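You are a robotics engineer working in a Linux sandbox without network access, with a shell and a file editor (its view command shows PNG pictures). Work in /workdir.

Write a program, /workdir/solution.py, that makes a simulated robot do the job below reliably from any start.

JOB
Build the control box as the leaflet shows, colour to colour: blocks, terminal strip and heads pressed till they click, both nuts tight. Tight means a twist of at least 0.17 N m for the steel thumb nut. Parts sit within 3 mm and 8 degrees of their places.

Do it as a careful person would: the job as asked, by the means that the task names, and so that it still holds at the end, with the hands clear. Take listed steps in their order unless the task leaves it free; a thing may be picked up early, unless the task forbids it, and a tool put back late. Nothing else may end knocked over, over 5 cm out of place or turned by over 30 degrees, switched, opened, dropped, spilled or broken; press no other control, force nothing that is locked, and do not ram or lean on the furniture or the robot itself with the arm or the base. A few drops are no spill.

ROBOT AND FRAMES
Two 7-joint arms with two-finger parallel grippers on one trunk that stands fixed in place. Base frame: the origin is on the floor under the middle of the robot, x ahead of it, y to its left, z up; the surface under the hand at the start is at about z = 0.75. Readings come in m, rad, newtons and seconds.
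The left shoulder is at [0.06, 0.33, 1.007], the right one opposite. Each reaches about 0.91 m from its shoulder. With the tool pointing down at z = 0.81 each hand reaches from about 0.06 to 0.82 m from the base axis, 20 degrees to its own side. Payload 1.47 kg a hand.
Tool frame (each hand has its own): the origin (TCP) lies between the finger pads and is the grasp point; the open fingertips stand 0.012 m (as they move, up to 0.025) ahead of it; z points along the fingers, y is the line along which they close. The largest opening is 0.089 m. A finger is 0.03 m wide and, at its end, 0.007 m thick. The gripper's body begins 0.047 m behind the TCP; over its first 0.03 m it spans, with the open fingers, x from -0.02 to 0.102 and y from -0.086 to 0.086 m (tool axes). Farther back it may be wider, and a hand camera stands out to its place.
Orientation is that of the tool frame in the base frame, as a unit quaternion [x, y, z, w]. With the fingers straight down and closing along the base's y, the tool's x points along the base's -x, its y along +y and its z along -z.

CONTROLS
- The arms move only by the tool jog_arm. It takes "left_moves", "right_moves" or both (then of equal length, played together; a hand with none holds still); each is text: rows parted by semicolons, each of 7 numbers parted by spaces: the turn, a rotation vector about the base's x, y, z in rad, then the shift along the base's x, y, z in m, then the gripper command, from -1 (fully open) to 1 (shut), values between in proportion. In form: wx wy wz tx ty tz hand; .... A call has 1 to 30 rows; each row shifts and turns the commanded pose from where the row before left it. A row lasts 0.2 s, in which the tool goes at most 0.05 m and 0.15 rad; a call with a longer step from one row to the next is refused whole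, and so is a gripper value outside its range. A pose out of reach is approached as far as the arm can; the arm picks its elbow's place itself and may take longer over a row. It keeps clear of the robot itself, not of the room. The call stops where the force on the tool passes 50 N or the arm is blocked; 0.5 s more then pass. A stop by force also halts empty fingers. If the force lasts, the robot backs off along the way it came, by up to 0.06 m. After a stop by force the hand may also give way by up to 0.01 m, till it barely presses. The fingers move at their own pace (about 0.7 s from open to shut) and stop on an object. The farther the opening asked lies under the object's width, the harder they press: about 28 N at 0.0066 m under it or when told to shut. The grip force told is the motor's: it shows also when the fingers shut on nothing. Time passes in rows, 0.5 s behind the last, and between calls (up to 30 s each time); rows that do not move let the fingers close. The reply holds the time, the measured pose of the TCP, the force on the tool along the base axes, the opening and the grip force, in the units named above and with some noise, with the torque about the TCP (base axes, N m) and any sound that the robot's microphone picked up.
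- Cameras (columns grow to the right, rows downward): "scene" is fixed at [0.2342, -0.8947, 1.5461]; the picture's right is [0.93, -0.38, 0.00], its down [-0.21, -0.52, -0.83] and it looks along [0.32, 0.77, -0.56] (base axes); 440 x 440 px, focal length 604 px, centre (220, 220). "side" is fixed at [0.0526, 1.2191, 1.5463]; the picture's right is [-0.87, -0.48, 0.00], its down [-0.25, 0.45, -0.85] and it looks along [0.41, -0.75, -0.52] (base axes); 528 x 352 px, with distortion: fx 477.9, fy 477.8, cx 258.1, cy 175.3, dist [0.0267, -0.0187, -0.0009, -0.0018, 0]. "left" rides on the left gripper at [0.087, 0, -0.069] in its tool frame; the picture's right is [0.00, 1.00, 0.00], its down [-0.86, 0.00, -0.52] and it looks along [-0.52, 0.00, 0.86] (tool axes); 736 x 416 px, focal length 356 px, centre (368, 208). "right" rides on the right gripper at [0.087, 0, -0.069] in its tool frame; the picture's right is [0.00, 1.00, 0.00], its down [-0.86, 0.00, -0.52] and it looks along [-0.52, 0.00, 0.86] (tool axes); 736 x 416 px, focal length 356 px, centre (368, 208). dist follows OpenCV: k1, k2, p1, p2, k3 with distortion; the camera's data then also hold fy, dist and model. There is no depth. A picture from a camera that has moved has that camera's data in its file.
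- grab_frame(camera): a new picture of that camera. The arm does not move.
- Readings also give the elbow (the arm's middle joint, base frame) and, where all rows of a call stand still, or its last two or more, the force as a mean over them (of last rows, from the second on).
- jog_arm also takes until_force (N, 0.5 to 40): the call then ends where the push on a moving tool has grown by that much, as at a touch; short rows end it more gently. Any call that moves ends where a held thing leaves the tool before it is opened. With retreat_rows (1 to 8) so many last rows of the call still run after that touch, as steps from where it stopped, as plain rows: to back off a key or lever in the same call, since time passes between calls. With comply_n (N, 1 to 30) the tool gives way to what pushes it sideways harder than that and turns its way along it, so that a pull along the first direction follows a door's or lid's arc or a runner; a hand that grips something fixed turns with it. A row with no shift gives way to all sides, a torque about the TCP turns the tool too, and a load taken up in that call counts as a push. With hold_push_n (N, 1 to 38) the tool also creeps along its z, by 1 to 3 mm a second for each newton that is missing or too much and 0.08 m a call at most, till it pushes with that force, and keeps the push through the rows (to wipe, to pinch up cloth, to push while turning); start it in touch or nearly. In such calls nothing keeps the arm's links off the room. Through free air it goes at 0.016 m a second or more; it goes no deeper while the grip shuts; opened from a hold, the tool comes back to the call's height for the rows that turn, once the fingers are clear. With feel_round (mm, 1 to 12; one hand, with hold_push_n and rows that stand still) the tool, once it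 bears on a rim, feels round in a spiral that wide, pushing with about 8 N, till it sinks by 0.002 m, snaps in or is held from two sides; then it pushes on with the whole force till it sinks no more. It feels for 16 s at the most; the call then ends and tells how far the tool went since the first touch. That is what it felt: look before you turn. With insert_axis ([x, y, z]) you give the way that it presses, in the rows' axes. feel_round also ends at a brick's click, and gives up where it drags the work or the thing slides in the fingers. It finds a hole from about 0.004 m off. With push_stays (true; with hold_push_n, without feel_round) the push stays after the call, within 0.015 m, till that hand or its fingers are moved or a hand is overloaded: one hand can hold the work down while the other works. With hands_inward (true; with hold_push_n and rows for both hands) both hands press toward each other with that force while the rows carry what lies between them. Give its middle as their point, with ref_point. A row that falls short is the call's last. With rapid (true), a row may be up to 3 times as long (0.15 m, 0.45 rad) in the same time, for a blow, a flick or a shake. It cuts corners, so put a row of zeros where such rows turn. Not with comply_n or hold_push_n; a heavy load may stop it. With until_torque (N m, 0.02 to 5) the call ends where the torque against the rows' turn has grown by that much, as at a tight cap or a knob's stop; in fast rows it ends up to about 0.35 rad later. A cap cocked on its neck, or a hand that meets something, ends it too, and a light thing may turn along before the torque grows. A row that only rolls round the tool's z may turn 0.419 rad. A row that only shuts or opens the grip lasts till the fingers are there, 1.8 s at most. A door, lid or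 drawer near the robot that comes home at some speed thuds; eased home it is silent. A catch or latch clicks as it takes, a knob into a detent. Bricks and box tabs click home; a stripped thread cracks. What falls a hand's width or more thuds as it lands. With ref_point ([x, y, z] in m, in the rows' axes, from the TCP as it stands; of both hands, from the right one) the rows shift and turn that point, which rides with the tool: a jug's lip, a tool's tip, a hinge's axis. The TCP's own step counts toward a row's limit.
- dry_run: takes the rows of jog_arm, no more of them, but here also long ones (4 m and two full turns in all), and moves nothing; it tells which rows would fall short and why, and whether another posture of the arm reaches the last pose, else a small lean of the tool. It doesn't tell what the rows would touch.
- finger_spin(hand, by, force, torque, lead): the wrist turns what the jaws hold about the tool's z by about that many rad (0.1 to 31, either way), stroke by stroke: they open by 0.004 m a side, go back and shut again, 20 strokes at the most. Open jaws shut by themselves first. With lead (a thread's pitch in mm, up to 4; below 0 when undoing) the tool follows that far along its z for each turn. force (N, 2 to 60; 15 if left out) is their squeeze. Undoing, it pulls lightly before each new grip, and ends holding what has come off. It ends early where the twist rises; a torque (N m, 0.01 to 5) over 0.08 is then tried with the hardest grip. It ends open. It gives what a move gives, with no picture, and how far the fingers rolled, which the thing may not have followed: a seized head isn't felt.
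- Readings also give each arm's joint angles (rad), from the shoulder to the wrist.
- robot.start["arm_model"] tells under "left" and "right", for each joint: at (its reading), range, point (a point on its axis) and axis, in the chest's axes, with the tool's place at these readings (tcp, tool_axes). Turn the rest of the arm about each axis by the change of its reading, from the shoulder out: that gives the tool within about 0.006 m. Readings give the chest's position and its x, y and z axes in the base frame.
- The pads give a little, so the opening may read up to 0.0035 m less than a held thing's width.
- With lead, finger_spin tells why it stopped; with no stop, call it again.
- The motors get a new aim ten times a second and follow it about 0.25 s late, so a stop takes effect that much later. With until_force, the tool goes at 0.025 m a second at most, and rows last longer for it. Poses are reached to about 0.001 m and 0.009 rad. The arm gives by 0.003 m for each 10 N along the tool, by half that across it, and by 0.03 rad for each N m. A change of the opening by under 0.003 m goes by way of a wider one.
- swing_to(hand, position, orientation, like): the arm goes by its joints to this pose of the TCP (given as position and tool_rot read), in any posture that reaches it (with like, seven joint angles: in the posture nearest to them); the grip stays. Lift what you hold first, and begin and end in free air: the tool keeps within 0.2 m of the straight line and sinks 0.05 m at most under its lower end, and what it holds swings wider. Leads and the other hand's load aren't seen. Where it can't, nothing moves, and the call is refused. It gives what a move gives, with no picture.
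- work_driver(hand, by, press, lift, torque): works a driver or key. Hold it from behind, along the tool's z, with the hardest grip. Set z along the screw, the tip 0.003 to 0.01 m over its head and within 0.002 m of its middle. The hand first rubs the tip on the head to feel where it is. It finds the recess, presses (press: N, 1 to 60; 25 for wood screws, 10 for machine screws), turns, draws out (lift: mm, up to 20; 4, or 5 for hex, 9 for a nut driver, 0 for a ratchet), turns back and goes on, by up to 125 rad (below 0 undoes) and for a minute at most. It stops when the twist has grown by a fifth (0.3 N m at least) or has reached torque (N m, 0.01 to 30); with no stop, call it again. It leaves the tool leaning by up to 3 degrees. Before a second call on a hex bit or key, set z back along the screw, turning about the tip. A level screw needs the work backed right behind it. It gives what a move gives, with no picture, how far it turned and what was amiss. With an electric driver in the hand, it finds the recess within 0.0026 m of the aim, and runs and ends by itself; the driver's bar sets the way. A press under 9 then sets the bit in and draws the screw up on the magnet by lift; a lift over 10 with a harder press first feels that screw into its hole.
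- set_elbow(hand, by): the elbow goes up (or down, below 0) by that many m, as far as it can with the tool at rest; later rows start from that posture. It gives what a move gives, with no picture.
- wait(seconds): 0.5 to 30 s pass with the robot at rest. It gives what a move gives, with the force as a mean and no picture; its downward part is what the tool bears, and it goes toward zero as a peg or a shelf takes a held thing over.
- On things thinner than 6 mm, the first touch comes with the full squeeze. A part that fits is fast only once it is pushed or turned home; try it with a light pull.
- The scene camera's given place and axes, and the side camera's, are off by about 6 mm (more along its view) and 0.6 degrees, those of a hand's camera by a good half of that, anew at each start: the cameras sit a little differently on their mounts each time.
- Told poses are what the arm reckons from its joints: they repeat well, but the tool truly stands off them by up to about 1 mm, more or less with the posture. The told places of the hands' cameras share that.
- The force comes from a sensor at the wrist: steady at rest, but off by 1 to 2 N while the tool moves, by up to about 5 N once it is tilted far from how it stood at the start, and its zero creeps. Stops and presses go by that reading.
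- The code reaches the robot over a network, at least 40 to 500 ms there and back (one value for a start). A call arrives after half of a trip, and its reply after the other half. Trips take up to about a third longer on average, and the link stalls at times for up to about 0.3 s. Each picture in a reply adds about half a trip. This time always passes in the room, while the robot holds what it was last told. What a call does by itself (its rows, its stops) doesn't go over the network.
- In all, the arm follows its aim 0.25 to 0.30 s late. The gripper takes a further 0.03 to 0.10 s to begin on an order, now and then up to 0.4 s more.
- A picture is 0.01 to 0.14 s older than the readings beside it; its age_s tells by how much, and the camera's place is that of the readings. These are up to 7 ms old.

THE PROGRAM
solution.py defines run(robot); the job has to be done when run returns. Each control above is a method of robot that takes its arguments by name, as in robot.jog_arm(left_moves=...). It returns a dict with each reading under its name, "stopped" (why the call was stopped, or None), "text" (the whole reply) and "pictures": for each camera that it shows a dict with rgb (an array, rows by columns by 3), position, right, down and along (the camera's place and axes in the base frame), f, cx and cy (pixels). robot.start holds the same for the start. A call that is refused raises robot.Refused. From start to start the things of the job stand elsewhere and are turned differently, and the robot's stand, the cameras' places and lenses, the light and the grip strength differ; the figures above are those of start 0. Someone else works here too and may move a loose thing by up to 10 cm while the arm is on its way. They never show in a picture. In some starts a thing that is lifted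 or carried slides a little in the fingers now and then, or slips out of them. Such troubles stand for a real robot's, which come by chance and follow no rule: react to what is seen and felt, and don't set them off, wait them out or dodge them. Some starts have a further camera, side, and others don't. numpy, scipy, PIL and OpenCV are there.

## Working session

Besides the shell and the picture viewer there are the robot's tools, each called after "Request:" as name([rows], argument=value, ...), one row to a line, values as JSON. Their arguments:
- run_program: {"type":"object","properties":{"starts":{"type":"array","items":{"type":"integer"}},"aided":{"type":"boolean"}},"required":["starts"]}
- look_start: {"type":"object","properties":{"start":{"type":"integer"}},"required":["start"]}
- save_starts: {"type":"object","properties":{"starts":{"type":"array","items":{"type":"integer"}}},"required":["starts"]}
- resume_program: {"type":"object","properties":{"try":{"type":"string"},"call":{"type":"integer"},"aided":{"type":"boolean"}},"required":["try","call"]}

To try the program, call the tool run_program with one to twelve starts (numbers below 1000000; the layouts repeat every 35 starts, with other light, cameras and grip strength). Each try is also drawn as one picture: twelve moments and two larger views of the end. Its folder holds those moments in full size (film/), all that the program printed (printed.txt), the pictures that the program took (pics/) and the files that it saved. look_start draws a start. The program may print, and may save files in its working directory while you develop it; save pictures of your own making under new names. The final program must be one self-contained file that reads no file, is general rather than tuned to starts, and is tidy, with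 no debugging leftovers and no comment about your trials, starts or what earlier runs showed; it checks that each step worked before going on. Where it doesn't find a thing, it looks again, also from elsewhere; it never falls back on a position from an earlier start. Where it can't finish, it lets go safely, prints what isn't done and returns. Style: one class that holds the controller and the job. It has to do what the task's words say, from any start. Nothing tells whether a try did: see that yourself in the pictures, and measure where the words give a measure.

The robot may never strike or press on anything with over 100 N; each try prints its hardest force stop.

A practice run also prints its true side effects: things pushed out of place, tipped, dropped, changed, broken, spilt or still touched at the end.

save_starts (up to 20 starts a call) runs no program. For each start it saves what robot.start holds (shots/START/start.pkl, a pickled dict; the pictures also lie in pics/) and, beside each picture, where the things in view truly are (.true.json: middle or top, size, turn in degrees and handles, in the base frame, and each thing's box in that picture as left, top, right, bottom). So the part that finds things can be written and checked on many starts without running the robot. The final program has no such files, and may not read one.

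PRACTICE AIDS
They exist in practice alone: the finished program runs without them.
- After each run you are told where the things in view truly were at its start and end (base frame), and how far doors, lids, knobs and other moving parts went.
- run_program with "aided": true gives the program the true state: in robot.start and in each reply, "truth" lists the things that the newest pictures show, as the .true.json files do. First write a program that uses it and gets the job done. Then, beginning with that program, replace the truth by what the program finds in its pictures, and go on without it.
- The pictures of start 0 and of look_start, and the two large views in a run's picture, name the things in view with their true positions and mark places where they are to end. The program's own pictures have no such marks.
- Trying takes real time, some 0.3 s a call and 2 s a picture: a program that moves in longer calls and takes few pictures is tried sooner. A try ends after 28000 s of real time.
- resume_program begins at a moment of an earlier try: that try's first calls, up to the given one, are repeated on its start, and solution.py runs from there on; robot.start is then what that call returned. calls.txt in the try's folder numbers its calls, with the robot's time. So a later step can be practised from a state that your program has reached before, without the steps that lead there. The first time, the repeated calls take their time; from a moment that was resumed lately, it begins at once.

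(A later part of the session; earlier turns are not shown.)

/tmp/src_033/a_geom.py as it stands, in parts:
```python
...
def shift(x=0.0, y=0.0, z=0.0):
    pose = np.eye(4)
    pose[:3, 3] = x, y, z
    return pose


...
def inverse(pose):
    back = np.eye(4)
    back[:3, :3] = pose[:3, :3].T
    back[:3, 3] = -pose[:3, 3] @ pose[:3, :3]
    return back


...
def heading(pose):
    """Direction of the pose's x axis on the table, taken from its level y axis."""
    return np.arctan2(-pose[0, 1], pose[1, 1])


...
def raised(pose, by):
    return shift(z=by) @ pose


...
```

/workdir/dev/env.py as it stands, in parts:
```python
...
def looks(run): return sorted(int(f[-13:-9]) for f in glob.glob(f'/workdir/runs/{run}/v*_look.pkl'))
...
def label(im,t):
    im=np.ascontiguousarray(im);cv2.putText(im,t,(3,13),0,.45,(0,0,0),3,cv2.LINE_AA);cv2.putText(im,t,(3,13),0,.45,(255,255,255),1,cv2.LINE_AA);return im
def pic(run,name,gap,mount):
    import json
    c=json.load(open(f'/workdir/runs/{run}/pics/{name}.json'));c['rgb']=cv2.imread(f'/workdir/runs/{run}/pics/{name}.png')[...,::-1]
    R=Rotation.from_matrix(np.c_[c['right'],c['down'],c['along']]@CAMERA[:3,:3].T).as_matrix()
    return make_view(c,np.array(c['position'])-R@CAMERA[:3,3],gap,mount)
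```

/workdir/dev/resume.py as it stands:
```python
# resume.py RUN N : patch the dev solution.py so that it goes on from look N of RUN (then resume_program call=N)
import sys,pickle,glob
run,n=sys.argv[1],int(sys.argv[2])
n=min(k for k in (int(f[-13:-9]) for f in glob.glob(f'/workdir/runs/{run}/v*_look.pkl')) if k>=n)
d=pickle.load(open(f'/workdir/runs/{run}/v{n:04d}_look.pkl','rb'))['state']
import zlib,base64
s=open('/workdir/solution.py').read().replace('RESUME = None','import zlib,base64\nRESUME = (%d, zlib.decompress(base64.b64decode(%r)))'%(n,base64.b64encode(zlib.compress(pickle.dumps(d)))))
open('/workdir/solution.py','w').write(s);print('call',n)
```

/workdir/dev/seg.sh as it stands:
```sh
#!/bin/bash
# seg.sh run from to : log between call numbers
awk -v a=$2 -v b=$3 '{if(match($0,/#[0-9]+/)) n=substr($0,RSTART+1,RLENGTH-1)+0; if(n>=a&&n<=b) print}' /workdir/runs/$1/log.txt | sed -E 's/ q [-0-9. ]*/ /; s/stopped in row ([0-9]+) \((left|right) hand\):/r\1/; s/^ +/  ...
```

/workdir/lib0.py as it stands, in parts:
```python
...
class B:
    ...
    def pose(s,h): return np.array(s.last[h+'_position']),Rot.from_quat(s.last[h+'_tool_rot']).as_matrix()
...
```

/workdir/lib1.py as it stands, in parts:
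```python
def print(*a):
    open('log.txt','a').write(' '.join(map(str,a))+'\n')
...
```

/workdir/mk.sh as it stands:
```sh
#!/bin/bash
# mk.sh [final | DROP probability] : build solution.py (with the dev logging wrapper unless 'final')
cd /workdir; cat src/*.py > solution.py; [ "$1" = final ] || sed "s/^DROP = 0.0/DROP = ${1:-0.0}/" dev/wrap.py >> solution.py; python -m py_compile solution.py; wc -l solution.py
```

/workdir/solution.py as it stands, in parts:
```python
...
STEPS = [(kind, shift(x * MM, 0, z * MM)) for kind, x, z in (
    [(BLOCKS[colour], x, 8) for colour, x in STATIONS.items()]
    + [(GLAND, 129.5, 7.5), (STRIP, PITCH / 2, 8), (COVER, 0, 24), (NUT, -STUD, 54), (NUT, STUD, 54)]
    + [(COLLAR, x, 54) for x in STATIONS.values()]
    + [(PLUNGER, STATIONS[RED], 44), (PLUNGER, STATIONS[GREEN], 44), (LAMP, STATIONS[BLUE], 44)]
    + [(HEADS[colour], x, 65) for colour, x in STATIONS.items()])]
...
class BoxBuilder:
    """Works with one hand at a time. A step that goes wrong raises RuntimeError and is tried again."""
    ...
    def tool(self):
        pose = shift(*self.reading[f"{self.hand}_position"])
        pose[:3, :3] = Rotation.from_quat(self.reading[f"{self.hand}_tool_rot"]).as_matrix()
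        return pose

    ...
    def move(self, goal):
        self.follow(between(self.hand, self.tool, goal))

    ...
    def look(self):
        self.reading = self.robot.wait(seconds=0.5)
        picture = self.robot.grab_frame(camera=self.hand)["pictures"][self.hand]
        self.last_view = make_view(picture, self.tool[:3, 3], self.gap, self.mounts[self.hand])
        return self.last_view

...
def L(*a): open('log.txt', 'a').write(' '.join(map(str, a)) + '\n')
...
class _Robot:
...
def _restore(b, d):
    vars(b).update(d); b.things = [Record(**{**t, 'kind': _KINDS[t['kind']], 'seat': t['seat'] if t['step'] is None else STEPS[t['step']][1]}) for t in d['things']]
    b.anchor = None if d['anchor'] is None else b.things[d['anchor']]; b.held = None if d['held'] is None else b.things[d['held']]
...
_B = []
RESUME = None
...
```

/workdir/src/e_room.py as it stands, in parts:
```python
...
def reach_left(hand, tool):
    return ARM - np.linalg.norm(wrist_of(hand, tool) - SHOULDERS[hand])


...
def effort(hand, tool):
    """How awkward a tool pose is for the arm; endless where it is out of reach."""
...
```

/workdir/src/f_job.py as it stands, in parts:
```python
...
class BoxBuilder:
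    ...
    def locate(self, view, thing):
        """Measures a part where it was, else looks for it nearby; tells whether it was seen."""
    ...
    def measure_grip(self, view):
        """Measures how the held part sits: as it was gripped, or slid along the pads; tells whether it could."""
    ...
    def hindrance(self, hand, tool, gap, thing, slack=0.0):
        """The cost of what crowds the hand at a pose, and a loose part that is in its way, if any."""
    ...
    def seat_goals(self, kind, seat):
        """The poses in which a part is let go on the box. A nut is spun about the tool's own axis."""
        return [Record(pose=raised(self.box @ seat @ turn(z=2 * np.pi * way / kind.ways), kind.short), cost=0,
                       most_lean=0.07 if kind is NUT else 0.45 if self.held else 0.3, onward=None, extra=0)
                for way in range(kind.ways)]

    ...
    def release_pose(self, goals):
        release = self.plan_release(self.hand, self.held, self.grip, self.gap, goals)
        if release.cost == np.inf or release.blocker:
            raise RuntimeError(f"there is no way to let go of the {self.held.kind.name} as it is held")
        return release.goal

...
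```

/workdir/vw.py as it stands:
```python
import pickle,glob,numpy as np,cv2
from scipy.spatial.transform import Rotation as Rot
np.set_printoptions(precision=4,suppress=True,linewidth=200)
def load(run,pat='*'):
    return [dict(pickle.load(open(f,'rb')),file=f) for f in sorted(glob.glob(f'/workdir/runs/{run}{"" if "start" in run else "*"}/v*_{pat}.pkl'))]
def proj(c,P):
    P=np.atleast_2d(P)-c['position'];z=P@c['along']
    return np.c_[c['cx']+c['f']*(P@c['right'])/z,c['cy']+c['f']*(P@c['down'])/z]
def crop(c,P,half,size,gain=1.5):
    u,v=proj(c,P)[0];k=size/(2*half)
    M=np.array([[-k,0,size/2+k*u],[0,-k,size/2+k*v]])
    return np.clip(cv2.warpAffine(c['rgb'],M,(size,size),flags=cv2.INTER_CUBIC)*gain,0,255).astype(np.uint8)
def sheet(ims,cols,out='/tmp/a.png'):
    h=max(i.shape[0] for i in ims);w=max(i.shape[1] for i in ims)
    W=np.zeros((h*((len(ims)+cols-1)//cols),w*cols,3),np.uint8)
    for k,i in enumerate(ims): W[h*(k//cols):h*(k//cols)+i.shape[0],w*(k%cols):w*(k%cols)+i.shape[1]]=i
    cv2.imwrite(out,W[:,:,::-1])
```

View /tmp/a.png

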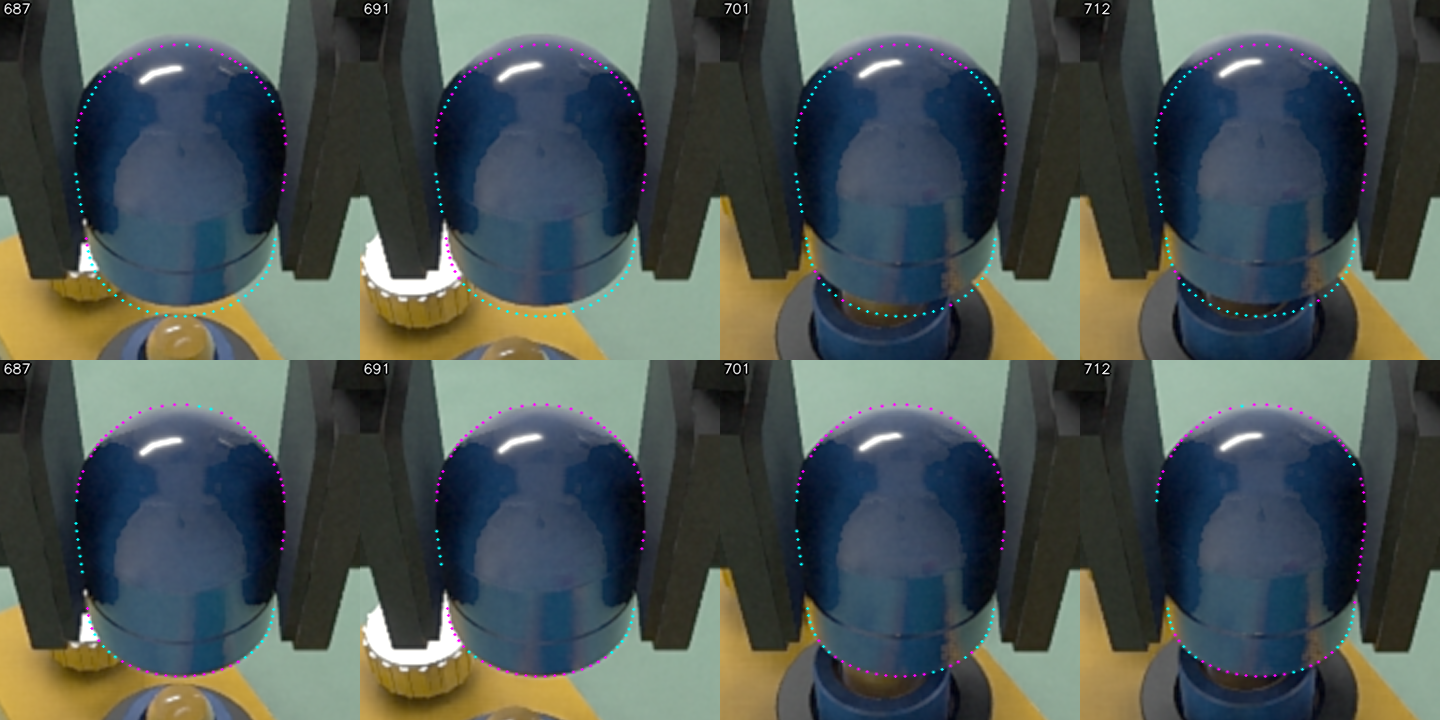

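```bash
cd /workdir && ./mk.sh && python dev/resume.py 035_start115 628 && cat >> solution.py <<'EOF'
def run(robot):
    r = _Robot(robot); b = r.b = BoxBuilder(r); _B.append(b)
    _restore(b, _pk.loads(RESUME[1])); r.n = 633
    L(robot.start['text'])
    _j = robot.jog_arm
    class R2:
        start = robot.start; Refused = robot.Refused
        def __getattr__(s, n): return getattr(robot, n)
        def jog_arm(s, **k):
            x = robot.jog_arm(**k); L('ROWS', k); L(x['text'][:600]); return x
    r.r = R2()
    b.look()
    seat = STEPS[-1][1]
    goal = b.tool.copy(); goal[:3,3] = 0.6296, 0.0861, 0.8658
    b.move(goal); b.move(goal); b.move(goal)
EOF
dev/seg.sh 035_start125 56 72 | cut -c1-170
```

```text
1928 solution.py
call 628
 #56 swing r [0.3407, -0.6821, 1.0773] F [0.3, 0.0, 0.4] gap 0.0252 
STOCK collar 1.41 [ 0.597 -0.227]; collar 1.39 [ 0.695 -0.435]; collar 1.39 [ 0.62 -0.11]; mushroom head 1.33 [ 0.407 -0.088]; red block 1.20 [0.696 0.219]; start head 1.
== red block x-52 #56 cpu 13
 pick red block left (0.6962 0.2185 0.7500 y-4.4 t0.0) cost 5.42 lean 0.78 open 34 w 28 -> 
 #57  r [0.3387, -0.6831, 1.077] F [0.5, 0.0, -0.1] gap 0.0252 
 #58 swing r [0.3395, -0.6828, 1.0773] F [0.3, 0.2, -0.2] gap 0.0252 
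 #59  l [0.3394, 0.6822, 1.0771] F [0.0, 0.0, -0.2] gap 0.0252 
 * #60 moved cover [0.509, 0.253, 0.775] y82 t0
 #60  l [0.6901, 0.219, 0.832] F [-0.4, 0.7, 0.1] gap 0.0341 
 #62 look 
 ~ locate red block sup 0.89 n 119 (0.6961 0.2177 0.7498 y-4.6 t0.0) d [ 0. 0. -3.9 -0.1 -0.8 -0.2] ERR [-0.1 0.3 -0.2] tilt 0
 #63  l 5 [0.6894, 0.2184, 0.8172] F [-0.1, 0.3, 0.3] gap 0.0341 
 #64  l 5 [0.6896, 0.2189, 0.7968] F [-0.1, 0.6, 0.1] gap 0.0341 
 #65  l [0.6893, 0.2189, 0.7963] F [-0.3, 0.2, 0.2] gap 0.0281 
 put_down
 #66  l [0.6482, 0.1953, 0.852] F [-0.3, 0.6, 0.3] gap 0.0281 
 #68 look held ERR [-0.1 -0.1 -0.4] tilt 0
 ~ fit red block sup 0.82 n 93 (0.6549 0.1950 0.8056 y0.6 t0.3) d [ 1.6 -0.1 -0.1 -0.3 -0.1 -0. ] ERR [ 0.2 -0. -0.4] tilt 0
 #69  l [0.6489, 0.1945, 0.8514] F [-0.3, 0.5, 0.1] gap 0.0281 
 #70  l 4 [0.6484, 0.1944, 0.8015] F [-0.2, 0.6, 0.4] gap 0.0281 
 #71  l 2.5 [0.6485, 0.1954, 0.7963] F [-0.5, 0.8, 0.9] gap 0.0281 r10 TOUCH 
 #72  l [0.6485, 0.1954, 0.7963] F [-0.3, 0.3, 0.1] gap 0.0348 
== red block x-52 #72 cpu 15
 pick red block left (0.6551 0.1953 0.7500 y0.6 t0.1) cost 2.07 lean 0.00 open 34 w 20 -> 
```

Request:
resume_program(try="034_start115", call=633, aided=true)

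```text
start 115: the program ran to its end; ended at 1098 s after 5 calls; force stops 0; side effects: box head blue is still touched; picture: runs/036_start115/film.png
truly, at the start (base frame, m): control box base middle [0.626, 0.138, 0.781], turned -86.0 degrees; cable gland middle [0.527, 0.389, 0.758], turned 121.0 degrees; control box cover middle [0.786, 0.455, 0.775], turned 165.0 degrees; button collar middle [0.451, -0.105, 0.755], turned 46.0 degrees; plunger middle [0.765, 0.162, 0.77], turned -81.0 degrees; button collar middle [0.706, 0.133, 0.755], turned -122.0 degrees; plunger middle [0.558, 0.079, 0.77], turned -31.0 degrees; button collar middle [0.703, -0.071, 0.755], turned -42.0 degrees; pilot lamp middle [0.529, 0.184, 0.77], turned -57.0 degrees; contact block middle [0.5, 0.135, 0.768], turned 159.0 degrees; contact block middle [0.518, 0.27, 0.768], turned -3.0 degrees; contact block middle [0.501, 0.322, 0.768], turned 115.0 degrees; terminal strip middle [0.699, 0.339, 0.766], turned -58.0 degrees; steel thumb nut middle [0.475, 0.002, 0.757], turned -9.0 degrees; steel thumb nut middle [0.551, 0.012, 0.757], turned 177.0 degrees; stop mushroom middle [0.624, -0.044, 0.767], turned 114.0 degrees
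truly, at the end (base frame, m): control box base middle [0.626, 0.139, 0.781], turned -86.0 degrees; cable gland middle [0.635, 0.01, 0.765], turned -86.0 degrees; control box cover middle [0.626, 0.14, 0.799], turned -86.0 degrees; button collar middle [0.623, 0.191, 0.809], turned 35.0 degrees; plunger middle [0.626, 0.14, 0.814], turned -76.0 degrees; button collar middle [0.626, 0.139, 0.809], turned -163.0 degrees; plunger middle [0.622, 0.191, 0.814], turned -13.0 degrees; button collar middle [0.629, 0.088, 0.809], turned 7.0 degrees; pilot lamp middle [0.629, 0.088, 0.814], turned -71.0 degrees; contact block middle [0.623, 0.191, 0.776], turned 94.0 degrees; contact block middle [0.626, 0.139, 0.776], turned 94.0 degrees; contact block middle [0.629, 0.087, 0.776], turned 94.0 degrees; terminal strip middle [0.628, 0.113, 0.774], turned -86.0 degrees; steel thumb nut middle [0.62, 0.236, 0.811], turned -40.0 degrees; steel thumb nut middle [0.632, 0.042, 0.811], turned 114.0 degrees; stop mushroom middle [0.623, 0.192, 0.832], turned 163.0 degrees
```

```bash
cd /workdir && cut -c1-900 runs/036_start115/log.txt | head -60
```

```text
t: 1093.9
left_position: [0.3396, 0.6826, 1.0769]
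left_tool_rot: [0.901, 0.435, 0.001, 0.0]
left_ft_force: [1.0, 0.3, 0.0]
left_torque: [-0.06, 0.14, 0.01]
left_finger_gap: 0.0388
left_finger_force: 0.1
left_joint angles: [-0.932, -0.099, 0.028, 1.836, 0.005, 1.403, -0.005]
left_elbow: [0.075, 0.3481, 1.304]
right_position: [0.6207, 0.0817, 0.8825]
right_tool_rot: [0.849, 0.527, -0.031, 0.019]
right_ft_force: [-0.1, 0.4, -0.5]
right_torque: [-0.07, -0.04, 0.0]
right_finger_gap: 0.0316
right_finger_force: 27.4
right_joint angles: [0.565, 1.203, 0.386, 0.414, -0.386, 1.621, -0.393]
right_elbow: [0.2949, -0.157, 1.067]
right hand out of reach, approached as far as the arm can: row 1 (row 1: the arm is stretched; short by 0.022 m and 0.0 rad)
right joints allow a turn about the tool's z of: [3.491, -2.618]
chest position: [0.0, -0.0002, 1.007]
chest axes: [[1.0, 0.0, 0.0], [0.0, 1.0, 0.0], [0.0, 0.0, 1.0]]
  * #634 moved mushroom [0.623, 0.192, 0.832] y163 t0
  * #634 moved collar [0.623, 0.191, 0.809] y35 t0
  * #634 moved collar [0.626, 0.139, 0.809] y-163 t0
  * #634 moved collar [0.629, 0.088, 0.809] y7 t0
  * #634 moved gland [0.635, 0.01, 0.765] y-86 t5
  * #634 moved nut [0.62, 0.236, 0.811] y-40 t0
  * #634 moved nut [0.632, 0.042, 0.811] y114 t0
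  * #634 moved plunger [0.626, 0.14, 0.814] y-76 t0
  * #634 moved plunger [0.622, 0.191, 0.814] y-13 t0
  * #634 moved cover [0.626, 0.14, 0.799] y-86 t0
  * #634 moved base [0.626, 0.139, 0.781] y-86 t0
  * #634 moved lamp [0.629, 0.088, 0.814] y-71 t0
  * #634 moved strip [0.628, 0.113, 0.774] y-86 t0
  * #634 moved block [0.623, 0.191, 0.776] y94 t0
  * #634 moved block [0.626, 0.139, 0.776] y94 t0
  * #634 moved block [0.629, 0.087, 0.776] y94 t0
    #635 look held 
ROWS {'right_moves': '0.00000 -0.00000 -0.00000 0.00880 0.00450 -0.01710 1.00000;0.00000 0.00000 0.00000 0.00000 0.00000 0.00000 1.00000'}
t: 1096.2
left_position: [0.3396, 0.6826, 1.0769]
left_tool_rot: [0.901, 0.435, 0.001, 0.0]
left_ft_force: [1.0, 0.4, -0.3]
left_torque: [-0.07, 0.13, 0.02]
left_finger_gap: 0.0388
left_finger_force: 0.1
left_joint angles: [-0.932, -0.099, 0.028, 1.836, 0.005, 1.403, -0.005]
left_elbow: [0.075, 0.3481, 1.304]
right_position: [0.6219, 0.0812, 0.8794]
right_tool_rot: [0.85, 0.526, -0.032, 0.018]
right_ft_force: [0.0, 0.5, -0.3]
right_torque: [-0.09, -0.02, -0.01]
right_finger_gap: 0.0316
right_finger_force: 27.8
right_joint angles: [0.562, 1.204, 0.387, 0.421, -0.387, 1.614, -0.393]
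right_elbow:
      #636 jog_a r  t 1096.2 [0.6219, 0.0812, 0.8794] F [0.0, 0.5, -0.3] gap 0.0316 q 0.6 1.2 0.4 0.4 -0.4 1.6 -0.4  
ROWS {'right_moves': '0.00003 0.00010 0.00275 0.00770 0.00490 -0.01360 1.00000;0.00000 0.00000 0.00000 0.00000 0.00000 0.00000 1.00000'}
t: 1097.0
left_position: [0.3397, 0.6826, 1.0769]
```

```bash
cd /workdir && export OMP_NUM_THREADS=1 OPENBLAS_NUM_THREADS=1 && grep "#63[6-9]" runs/036_start115/log.txt | cut -c1-200; cat > /tmp/t.py <<'EOF'
exec(open('/workdir/dev/env.py').read())
b,view,v=look('035_start115',628)
t=shift(0.6207,0.0817,0.8825);t[:3,:3]=Rotation.from_quat([0.849,0.527,-0.031,0.019]).as_matrix()
print(reach_left('right',t),reach_left('right',b.tool))
view=pic('034_start115','687_right',.0316,b.mounts['right'])
b.measure_grip(view);b.locate(view,b.anchor)
seat=STEPS[-1][1]
G=b.seat_goals(b.held.kind,seat)
for g in G:
    tool=g.pose@inverse(b.grip); print('%.0f %.4f %.4f'%(np.degrees(heading(tool)),reach_left('right',tool),reach_left('right',raised(tool,.06))),effort('right',tool),b.hindrance('right',tool,.0386,b.held)[0])
p=b.release_pose(G)@inverse(b.grip);print(p[:3,3],np.degrees(heading(p)),np.degrees(heading(t)))
EOF
python /tmp/t.py; grep -h " q " runs/03[35]_*/log.txt | awk '{for(i=1;i<=NF;i++) if($i=="q") print $(i+4)}' | sort -n | uniq -c | head -8
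```

```text
      #636 jog_a r  t 1096.2 [0.6219, 0.0812, 0.8794] F [0.0, 0.5, -0.3] gap 0.0316 q 0.6 1.2 0.4 0.4 -0.4 1.6 -0.4  
      #637 jog_a r  t 1097.0 [0.6221, 0.0821, 0.877] F [-0.2, 0.6, -0.4] gap 0.0316 q 0.6 1.2 0.3 0.5 -0.3 1.6 -0.4  
      #638 jog_a r  t 1097.9 [0.6231, 0.0818, 0.8746] F [-0.2, 0.7, -0.4] gap 0.0316 q 0.6 1.2 0.3 0.4 -0.3 1.6 -0.4  
0.0006703576485929119 0.006370241735453641
-87 0.0014 -0.0093 0.9086486485898242 inf
-72 0.0061 -0.0046 0.7864060801653405 inf
-57 0.0113 0.0006 0.6567009194610047 0.2718449349543981
-42 0.0165 0.0059 0.5309001963095075 0.6834315533671677
-27 0.0216 0.0110 0.42065806805782885 1.433503292376638
-12 0.0260 0.0154 0.3677643491544264 1.668472936923086
3 0.0295 0.0190 0.4327276734769449 1.1623126190235782
18 0.0318 0.0213 inf 1.374961908950898
33 0.0329 0.0224 inf 1.2781123825460006
48 0.0325 0.0220 inf 0.5912377557433187
63 0.0308 0.0203 0.45977559411940216 0.27019779249765347
78 0.0279 0.0173 0.3925563950881991 0.27184493495439727
93 0.0239 0.0133 0.36902452696901694 0.2762639106953224
108 0.0191 0.0085 0.46840905181796433 0.2722673286860719
123 0.0139 0.0033 0.5888983315116167 0.2718449349543981
138 0.0087 -0.0020 0.7189919179960903 inf
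153 0.0037 -0.0070 0.8470825416705576 inf
168 -0.0007 -0.0114 inf inf
-177 -0.0041 -0.0149 inf inf
-162 -0.0064 -0.0172 inf inf
-147 -0.0075 -0.0183 inf inf
-132 -0.0071 -0.0179 inf inf
-117 -0.0054 -0.0162 inf inf
-102 -0.0025 -0.0133 inf inf
[0.63   0.0856 0.8445] 93.47354456787332 -116.34260611802348
      1 0.4
      7 0.5
     27 0.6
     44 0.7
     89 0.8
    129 0.9
    303 1.0
    191 1.1
```

```bash
cd /workdir && export OMP_NUM_THREADS=1 OPENBLAS_NUM_THREADS=1 && grep STOCK runs/035_start125/log.txt; grep -n "exam\|locate cover\|found " runs/035_start125/log.txt | cut -c1-150 | head -40; cat > /tmp/t.py <<'EOF'
exec(open('/workdir/dev/env.py').read())
ims=[]
for n in (144,148,152,160):
    b,view,v=look('035_start125',n)
    print([ (t['centre'],t['yaw']) for t in v['truth'] if 'gland' in t['name']])
    ims.append(label(v['cam']['rgb'].copy(),str(n)))
cv2.imwrite('/tmp/a.png',np.vstack([np.hstack(ims[:2]),np.hstack(ims[2:])])[...,::-1])
EOF
python /tmp/t.py
```

```text
STOCK collar 1.41 [ 0.597 -0.227]; collar 1.39 [ 0.695 -0.435]; collar 1.39 [ 0.62 -0.11]; mushroom head 1.33 [ 0.407 -0.088]; red block 1.20 [0.696 0.219]; start head 1.19 [ 0.805 -0.276]; blue block 1.19 [ 0.339 -0.111]; green block 1.15 [0.372 0.203]; pilot lamp 1.15 [ 0.411 -0.202]; plunger 1.13 [ 0.48  -0.222]; plunger 1.06 [ 0.606 -0.059]; base 1.03 [ 0.521 -0.028]; thumb nut 0.99 [ 0.564 -0.307]; thumb nut 0.92 [ 0.667 -0.294]; terminal strip 0.79 [0.34  0.032]; cover 0.64 [0.454 0.267]; cable gland 0.55 [0.34  0.279]; lamp lens 0.41 [ 0.413 -0.01 ]
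69:    ~ locate cover sup 0.04 n 53 (0.4524 0.2674 0.7500 y83.4 t0.0) d [ -0.   -0.  -35.4  -1.9   0.2   0. ] ERR [15.  56.4  0. ] tilt 0
97:    ~ locate cover sup 0.00 n 298 (0.4543 0.2672 0.7500 y85.4 t0.0) d [0. 0. 0. 0. 0. 0.] ERR [56.1  6.4  0. ] tilt 0
161:    ~ locate cover sup 0.02 n 545 (0.4533 0.2698 0.7500 y69.0 t0.0) d [   0.     0.  -285.8   -1.     2.6    0. ] ERR [ 55.6 -17.    0. ] tilt 0
168:    ~ locate cover sup 0.00 n 345 (0.4539 0.2674 0.7500 y85.4 t0.0) d [-0.  -0.  -0.  -0.4  0.2 -0. ] ERR [ 55.2 -14.2  -0. ] tilt 0
175:    ~ locate cover sup 0.03 n 546 (0.4480 0.2636 0.7500 y84.2 t0.0) d [  0.1   0.  -20.9  -6.4  -3.6  -0. ] ERR [ 61.  -10.9  -0. ] tilt 0
182:    ~ locate cover sup 0.01 n 559 (0.4536 0.2608 0.7500 y83.4 t0.0) d [ -0.   -0.  -35.8  -0.8  -6.5   0. ] ERR [55.5 -7.6  0. ] tilt 0
208:  * exam  gland 0.00
218:    ~ locate cover sup 0.61 n 589 (0.5105 0.2536 0.7502 y81.7 t0.1) d [ 0.3 -1.3  0.3  0.5 -1.   0.2] ERR [-1.5 -0.6  0.2] tilt 0
219:    ~ locate cover sup 0.84 n 589 (0.5105 0.2536 0.7503 y81.7 t0.1) d [ 0.  -1.7  0.5  0.5 -1.   0.3] ERR [-1.5 -0.6  0.3] tilt 0
233:  * exam  gland 0.00
250:  * exam  gland 0.00
291:  * exam  gland 0.00
295:    ~ locate cover sup 0.60 n 539 (0.5100 0.2534 0.7499 y81.6 t0.0) d [ 0.2 -0.5  0.9 -0.2  0.2 -0.1] ERR [-1.  -0.4 -0.1] tilt 0
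296:    ~ locate cover sup 0.80 n 539 (0.5099 0.2534 0.7499 y81.7 t0.0) d [ 0.2 -0.7  1.  -0.2  0.2 -0.1] ERR [-0.9 -0.4 -0.1] tilt 0
303:    ~ locate cover sup 0.66 n 461 (0.5104 0.2534 0.7497 y81.7 t0.1) d [-0.8 -1.2  1.3  0.5  0.  -0.3] ERR [-1.4 -0.4 -0.3] tilt 0
304:    ~ locate cover sup 0.85 n 412 (0.5101 0.2535 0.7494 y81.8 t0.1) d [-0.9 -0.9  2.4  0.1  0.1 -0.6] ERR [-1.1 -0.5 -0.6] tilt 0
318:  * exam  gland 0.00
342:  * exam  gland 0.00
347:    ~ locate cover sup 0.34 n 411 (0.5108 0.2524 0.7491 y81.8 t0.0) d [-0.7  0.2  0.6  0.3 -1.  -0.9] ERR [-1.8  0.6 -0.9] tilt 0
362:  * exam  gland 0.00
367:    ~ locate cover sup 0.47 n 284 (0.5123 0.2526 0.7495 y81.7 t0.1) d [-1.   0.2 -1.1  1.9 -0.8 -0.5] ERR [-3.3  0.4 -0.5] tilt 0
383:  * exam  gland 0.00
395:  * exam  gland 0.00
475:  * exam  gland 0.77 t0 ERR [ 0.1 -0.2 -0.4] tilt 0
476:  found (0.3451 0.2678 0.7498 y57.2 t0.0)
542:    ~ locate cover sup 0.63 n 416 (0.5092 0.2533 0.7497 y81.7 t0.2) d [-3.9  0.6 -0.8  0.9 -2.3 -0.3] ERR [ 0.5 -0.2 -0.3] tilt 0
543:    ~ locate cover sup 0.86 n 416 (0.5092 0.2533 0.7497 y81.7 t0.2) d [-3.7  0.5 -0.9  0.9 -2.3 -0.3] ERR [ 0.5 -0.2 -0.3] tilt 0
582:    ~ locate cover sup 0.87 n 81 (0.5196 -0.0298 0.7737 y-89.0 t0.0) d [-0.6 -0.3  8.8  0.3  0.4 -0.3] ERR [-0.  -0.4 -0.3] tilt 0
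692:    ~ locate cover sup 0.91 n 255 (0.5194 -0.0291 0.7741 y-89.2 t0.0) d [-0.2 -0.2 -2.4 -0.4  1.   0.1] ERR [0.3 0.4 0.1] tilt 0
707:    ~ locate cover sup 0.73 n 209 (0.5193 -0.0289 0.7739 y-89.1 t0.0) d [-0.   0.1  1.4 -0.1  0.3 -0.1] ERR [-0.3  0.2 -0.1] tilt 0
814:    ~ locate cover sup 0.84 n 196 (0.5203 -0.0298 0.7740 y-89.8 t0.0) d [  0.3   0.1 -13.1   0.8  -0.8   0. ] ERR [-0.2  0.3  0. ] tilt 0
828:    ~ locate cover sup 0.83 n 199 (0.5205 -0.0296 0.7741 y-89.7 t0.0) d [ 0.5 -0.7  5.2  0.2 -0.   0.1] ERR [-0.6  0.2  0.1] tilt 0
843:    ~ locate cover sup 0.87 n 223 (0.5203 -0.0296 0.7741 y-89.7 t0.0) d [-0.  -0.4  0.4 -0.4 -0.1  0.1] ERR [-0.5  0.1  0.1] tilt 0
879:  * exam collar 0.78 t0 ERR [ 0.7 -0.7 -1.2] tilt 0
880:  found (0.6987 -0.4337 0.7491 y30.0 t0.0)
893:    ~ locate cover sup 0.71 n 245 (0.5204 -0.0294 0.7741 y-89.7 t0.1) d [ 0.8 -1.  -0.6  0.1  0.2  0.1] ERR [-0.7  0.1  0.1] tilt 0
906:    ~ locate cover sup 0.83 n 299 (0.5205 -0.0296 0.7741 y-89.7 t0.1) d [ 0.6 -1.2 -0.1  0.1 -0.2  0.1] ERR [-0.6  0.2  0.1] tilt 0
915:    ~ locate cover sup 0.77 n 68 (0.5198 -0.0298 0.7738 y-89.8 t0.0) d [ 0.1 -0.3 -2.3 -0.7 -0.2 -0.2] ERR [ 0.3 -0.  -0.2] tilt 0
922:    ~ locate cover sup 0.74 n 196 (0.5203 -0.0295 0.7740 y-89.7 t0.0) d [ 0.3 -0.4  1.8  0.4  0.4  0. ] ERR [-0.6 -0.1  0. ] tilt 0
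935:    ~ locate cover sup 0.85 n 201 (0.5202 -0.0296 0.7741 y-89.7 t0.0) d [ 0.5 -0.4  0.1 -0.3 -0.1  0.1] ERR [-0.4  0.   0.1] tilt 0
[([0.345, 0.268, 0.758], 57.0)]
[([0.345, 0.268, 0.758], 57.0)]
[([0.345, 0.268, 0.758], 57.0)]
[([0.345, 0.268, 0.758], 57.0)]
```

View /tmp/a.png

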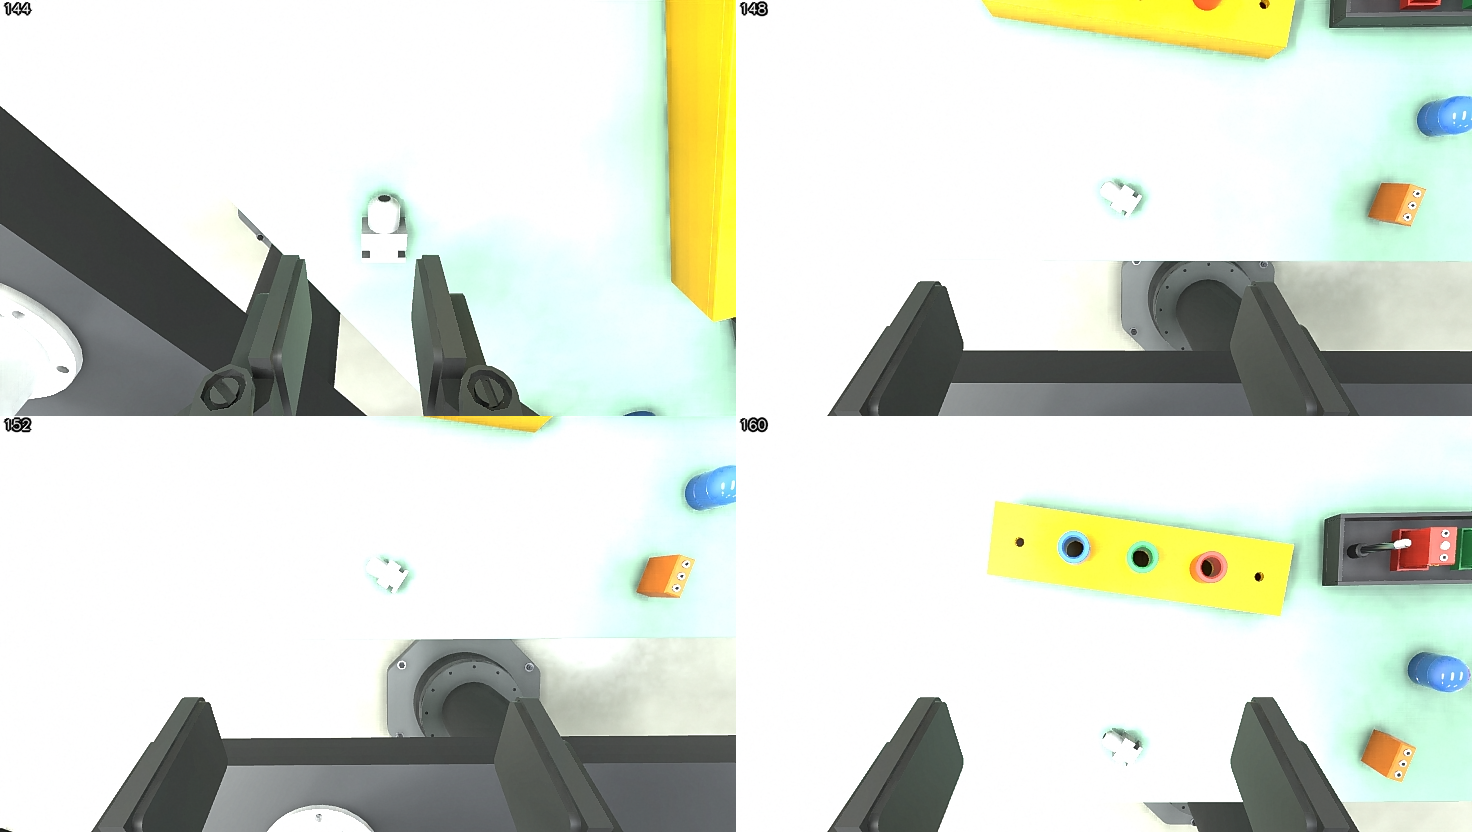

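```bash
cd /workdir && export OMP_NUM_THREADS=1 OPENBLAS_NUM_THREADS=1; cat > /tmp/t.py <<'EOF'
exec(open('/workdir/dev/env.py').read())
ims=[]
L=looks('035_start125')
for n in L[:16]+L[16::9][:20]:
    b,view,v=look('035_start125',n)
    ims.append(label(cv2.resize(v['cam']['rgb'],(245,138),interpolation=cv2.INTER_AREA),'%d %s'%(n,v['hand'])))
while len(ims)%6: ims.append(ims[0]*0)
A=np.vstack([np.hstack(ims[i:i+6]) for i in range(0,len(ims),6)])[...,::-1]
F=np.hstack([cv2.resize(cv2.imread(f),(245,245)) for f in sorted(glob.glob('runs/035_start125/film/*.png'))[::2]])
cv2.imwrite('/tmp/a.png',np.vstack([A,F]))
EOF
python /tmp/t.py; ls shots | wc -l; du -sh shots runs; df -h /workdir | tail -1
```

```text
35
147M	shots
7.1G	runs
/dev/vda        252G  8.6G   73G  11% /
```

View /tmp/a.png

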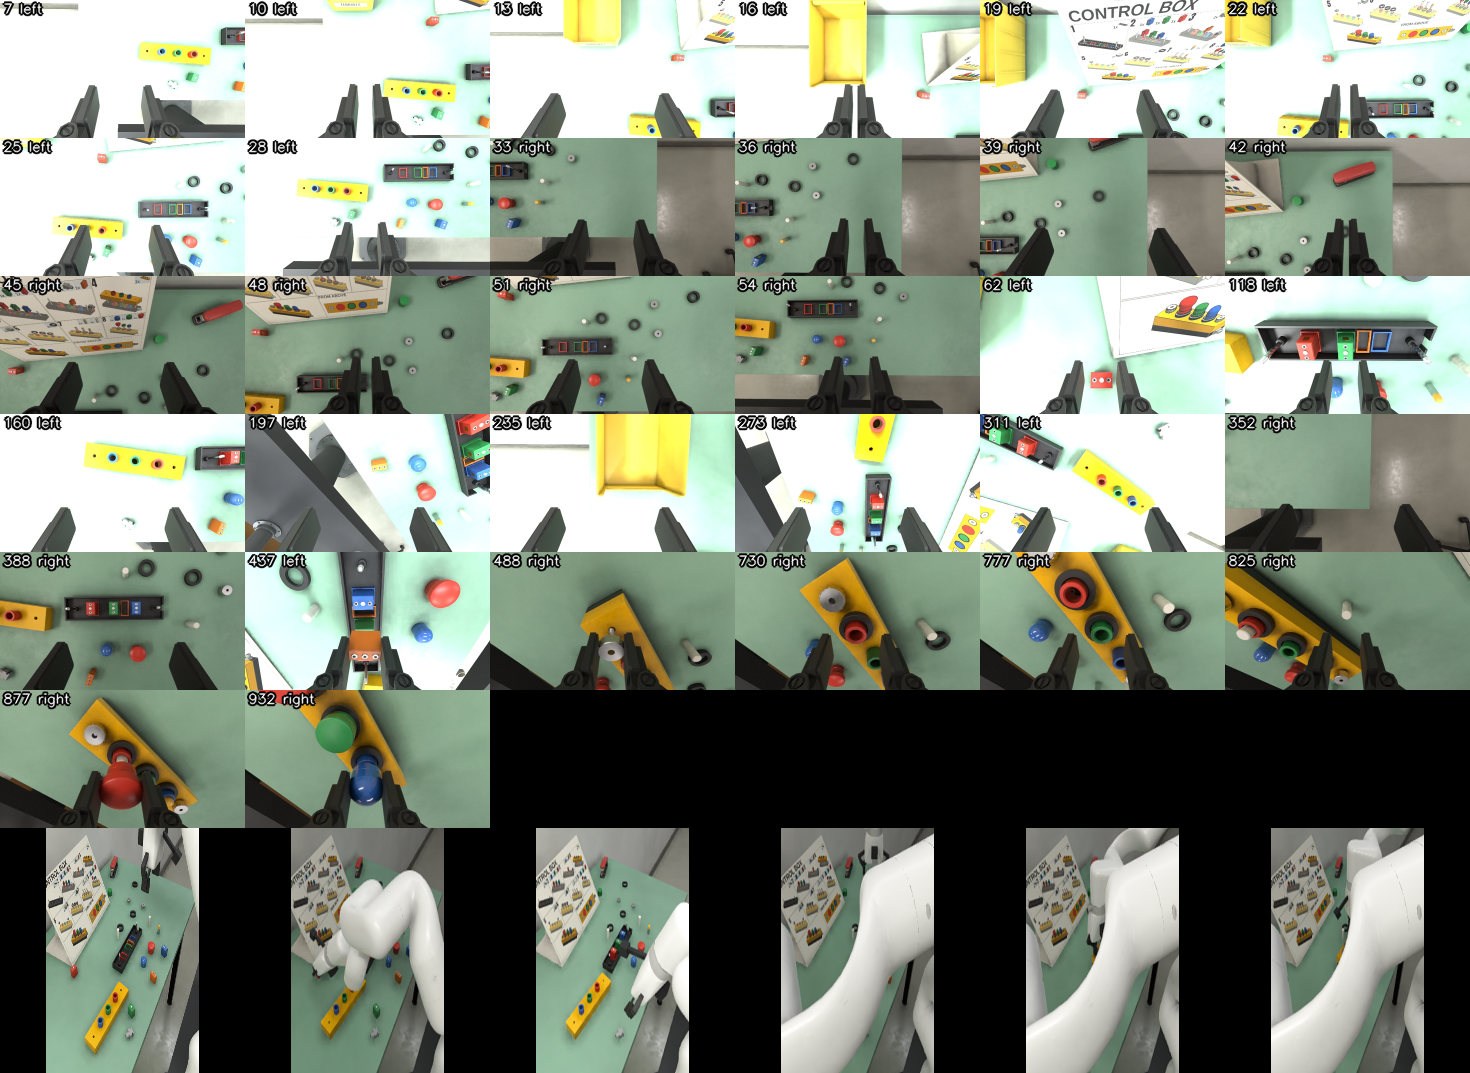

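```bash
cd /workdir && export OMP_NUM_THREADS=1 OPENBLAS_NUM_THREADS=1 && ls runs/035_start125/pics | head -8; cat > /tmp/t.py <<'EOF'
import glob,cv2,numpy as np,re
seen={}
for d in sorted(glob.glob('/workdir/runs/*')):
    s=int(d.split('start')[1]);P=sorted(glob.glob(d+'/pics/*.png'))
    if int(d.split('/')[-1][:3])<18 or len(P)<60: continue
    row=[]
    for h in ('left','right'):
        p=[x for x in P if h in x.split('/')[-1]]
        if len(p)<12: break
        p=p[3:11]
        g=[cv2.imread(x)[:250:4,::4] for x in p]
        row+=[np.percentile([np.median(a[...,1]) for a in g],70),np.mean([(a.min(2)>250).mean() for a in g])]
    if len(row)==4: seen[s]=row
for s in sorted(seen,key=lambda s:(s%35,s)): print(s%35,s,np.round(seen[s],2),end=' | ')
print()
for s in range(35):
    print(s,[ (int(cv2.imread(glob.glob(f'/workdir/shots/{s}/pics/*{h}.png')[0]).mean())) for h in ('left','right')],end=' ')
EOF
python /tmp/t.py
```

```text
000_left.json
000_left.png
000_right.json
000_right.png
000_scene.json
000_scene.png
000_side.json
000_side.png
0 35 [137.8    0.   125.65   0.  ] | 0 105 [165.9   0.  169.7   0. ] | 1 1 [154.7   0.  144.    0. ] | 1 36 [136.8   0.  130.9   0. ] | 1 106 [168.3   0.  198.7   0. ] | 2 107 [160.9   0.  163.7   0. ] | 3 38 [148.8   0.  147.9   0. ] | 4 4 [165.7   0.  149.    0. ] | 5 40 [162.7   0.  157.1   0. ] | 6 41 [144.    0.  137.2   0. ] | 6 111 [157.35   0.   157.8    0.  ] | 7 42 [160.    0.  168.4   0. ] | 8 8 [138.5   0.  131.7   0. ] | 9 9 [161.9   0.  148.9   0. ] | 9 44 [172.6   0.  151.6   0. ] | 10 45 [131.9   0.  153.9   0. ] | 10 115 [117.7   0.  129.6   0. ] | 11 11 [132.9   0.  137.3   0. ] | 12 12 [140.9   0.  145.2   0. ] | 12 47 [113.7   0.  140.9   0. ] | 13 13 [118.8   0.  135.9   0. ] | 13 48 [123.8   0.  104.8   0.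 ] | 13 118 [120.    0.  124.8   0. ] | 14 14 [137.4   0.  135.7   0. ] | 14 49 [156.4   0.  130.6   0. ] | 15 15 [107.9   0.  109.8   0. ] | 16 16 [158.85   0.   153.     0.  ] | 17 52 [129.4   0.  148.7   0. ] | 17 122 [145.5   0.  153.9   0. ] | 18 18 [170.7   0.  150.7   0. ] | 18 53 [127.8   0.  119.7   0. ] | 19 19 [122.9   0.  133.8   0. ] | 20 55 [129.7   0.  125.7   0. ] | 20 125 [255.     0.51 150.9    0.  ] | 21 21 [131.9   0.  147.6   0. ] | 23 58 [130.6   0.  116.9   0. ] | 23 128 [133.9   0.  127.4   0. ] | 24 24 [130.   0. 141.   0.] | 25 25 [143.8   0.  133.5   0. ] | 26 26 [133.8   0.  130.4   0. ] | 28 28 [114.6   0.  129.    0. ] | 28 63 [150.8   0.  144.    0. ] | 29 29 [137.4   0.  135.    0. ] | 30 30 [135.8   0.  144.7   0. ] | 30 65 [128.55   0.   119.     0.  ] | 31 31 [162.7   0.  143.8   0. ] | 31 66 [123.   0. 129.   0.] | 31 136 [111.6   0.  133.6   0. ] | 32 32 [128.    0.  146.6   0. ] | 32 67 [172.5   0.  146.9   0. ] | 33 33 [120.9   0.  120.    0. ] | 34 34 [145.    0.  132.8   0. ] | 34 69 [140.6   0.  137.8   0. ] | 
0 [90, 96] 1 [127, 106] 2 [108, 88] 3 [132, 105] 4 [125, 119] 5 [103, 100] 6 [101, 96] 7 [102, 102] 8 [101, 97] 9 [132, 113] 10 [106, 113] 11 [96, 97] 12 [105, 110] 13 [93, 96] 14 [107, 110] 15 [83, 89] 16 [121, 112] 17 [116, 116] 18 [139, 122] 19 [101, 118] 20 [105, 130] 21 [101, 119] 22 [111, 103] 23 [126, 108] 24 [108, 109] 25 [113, 101] 26 [85, 91] 27 [97, 81] 28 [89, 116] 29 [111, 119] 30 [101, 112] 31 [136, 110] 32 [95, 108] 33 [96, 87] 34 [112, 104] 
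```

Request:
save_starts(starts=[125,55,90,160,195])

```text
shots/125: start.pkl, pics/000_scene.true.json, pics/000_right.true.json, pics/000_left.true.json, pics/000_side.true.json
shots/55: start.pkl, pics/000_scene.true.json, pics/000_right.true.json, pics/000_left.true.json, pics/000_side.true.json
shots/90: start.pkl, pics/000_scene.true.json, pics/000_right.true.json, pics/000_left.true.json, pics/000_side.true.json
shots/160: start.pkl, pics/000_scene.true.json, pics/000_right.true.json, pics/000_left.true.json, pics/000_side.true.json
shots/195: start.pkl, pics/000_scene.true.json, pics/000_right.true.json, pics/000_left.true.json, pics/000_side.true.json
```

```bash
cd /workdir && cat > /tmp/t.py <<'EOF'
import glob,cv2,numpy as np,pickle
rows=[]
for s in (125,20,55,90,160,195):
    rows.append(np.vstack([cv2.resize(cv2.imread(f'/workdir/shots/{s}/pics/000_{h}.png'),(245,138)) for h in ('left','right')]))
    d=pickle.load(open(f'/workdir/shots/{s}/start.pkl','rb'));print(s,d['left_position'],d['right_position'])
cv2.imwrite('/tmp/a.png',np.hstack(rows))
EOF
python /tmp/t.py
```

```text
125 [0.3906, 0.0307, 1.099] [0.4701, -0.371, 1.0783]
20 [0.3821, 0.0817, 1.0905] [0.4536, -0.3062, 1.0187]
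55 [0.3891, 0.0466, 1.0988] [0.4459, -0.3089, 1.0184]
90 [0.4551, 0.0877, 1.0371] [0.3991, -0.3202, 1.0417]
160 [0.4577, 0.0687, 1.0386] [0.4366, -0.2936, 1.0522]
195 [0.3785, 0.1001, 1.0633] [0.4225, -0.3262, 1.0126]
```

View /tmp/a.png

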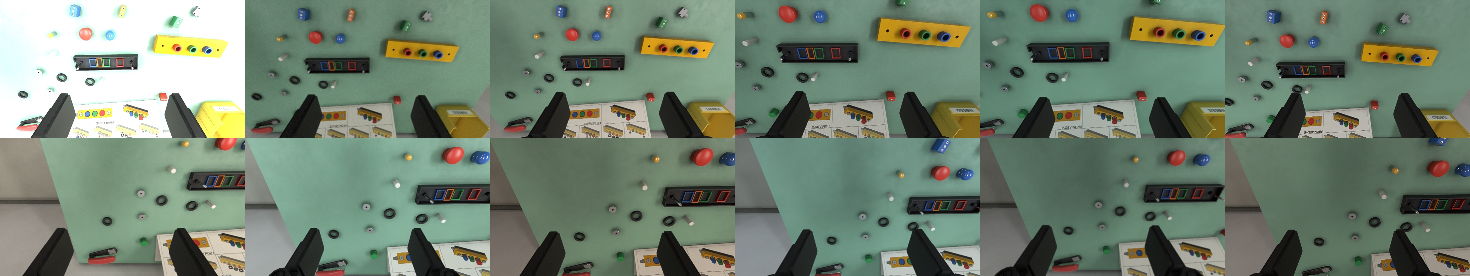

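Request:
save_starts(starts=[1000,1001,1002,1003,1004,1005,1006,1007,1008,1009,1010,1011,1012,1013,1014,1015,1016,1017,1018,1019])

```text
shots/1000: start.pkl, pics/000_scene.true.json, pics/000_right.true.json, pics/000_left.true.json, pics/000_side.true.json
shots/1001: start.pkl, pics/000_scene.true.json, pics/000_right.true.json, pics/000_left.true.json, pics/000_side.true.json
shots/1002: start.pkl, pics/000_scene.true.json, pics/000_right.true.json, pics/000_left.true.json, pics/000_side.true.json
shots/1003: start.pkl, pics/000_scene.true.json, pics/000_right.true.json, pics/000_left.true.json, pics/000_side.true.json
shots/1004: start.pkl, pics/000_scene.true.json, pics/000_right.true.json, pics/000_left.true.json, pics/000_side.true.json
shots/1005: start.pkl, pics/000_scene.true.json, pics/000_right.true.json, pics/000_left.true.json, pics/000_side.true.json
shots/1006: start.pkl, pics/000_scene.true.json, pics/000_right.true.json, pics/000_left.true.json, pics/000_side.true.json
shots/1007: start.pkl, pics/000_scene.true.json, pics/000_right.true.json, pics/000_left.true.json, pics/000_side.true.json
shots/1008: start.pkl, pics/000_scene.true.json, pics/000_right.true.json, pics/000_left.true.json, pics/000_side.true.json
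shots/1009: start.pkl, pics/000_scene.true.json, pics/000_right.true.json, pics/000_left.true.json, pics/000_side.true.json
shots/1010: start.pkl, pics/000_scene.true.json, pics/000_right.true.json, pics/000_left.true.json, pics/000_side.true.json
shots/1011: start.pkl, pics/000_scene.true.json, pics/000_right.true.json, pics/000_left.true.json, pics/000_side.true.json
shots/1012: start.pkl, pics/000_scene.true.json, pics/000_right.true.json, pics/000_left.true.json, pics/000_side.true.json
shots/1013: start.pkl, pics/000_scene.true.json, pics/000_right.true.json, pics/000_left.true.json, pics/000_side.true.json
shots/1014: start.pkl, pics/000_scene.true.json, pics/000_right.true.json, pics/000_left.true.json, pics/000_side.true.json
shots/1015: start.pkl, pics/000_scene.true.json, pics/000_right.true.json, pics/000_left.true.json, pics/000_side.true.json
shots/1016: start.pkl, pics/000_scene.true.json, pics/000_right.true.json, pics/000_left.true.json, pics/000_side.true.json
shots/1017: start.pkl, pics/000_scene.true.json, pics/000_right.true.json, pics/000_left.true.json, pics/000_side.true.json
shots/1018: start.pkl, pics/000_scene.true.json, pics/000_right.true.json, pics/000_left.true.json, pics/000_side.true.json
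shots/1019: start.pkl, pics/000_scene.true.json, pics/000_right.true.json, pics/000_left.true.json, pics/000_side.true.json
```

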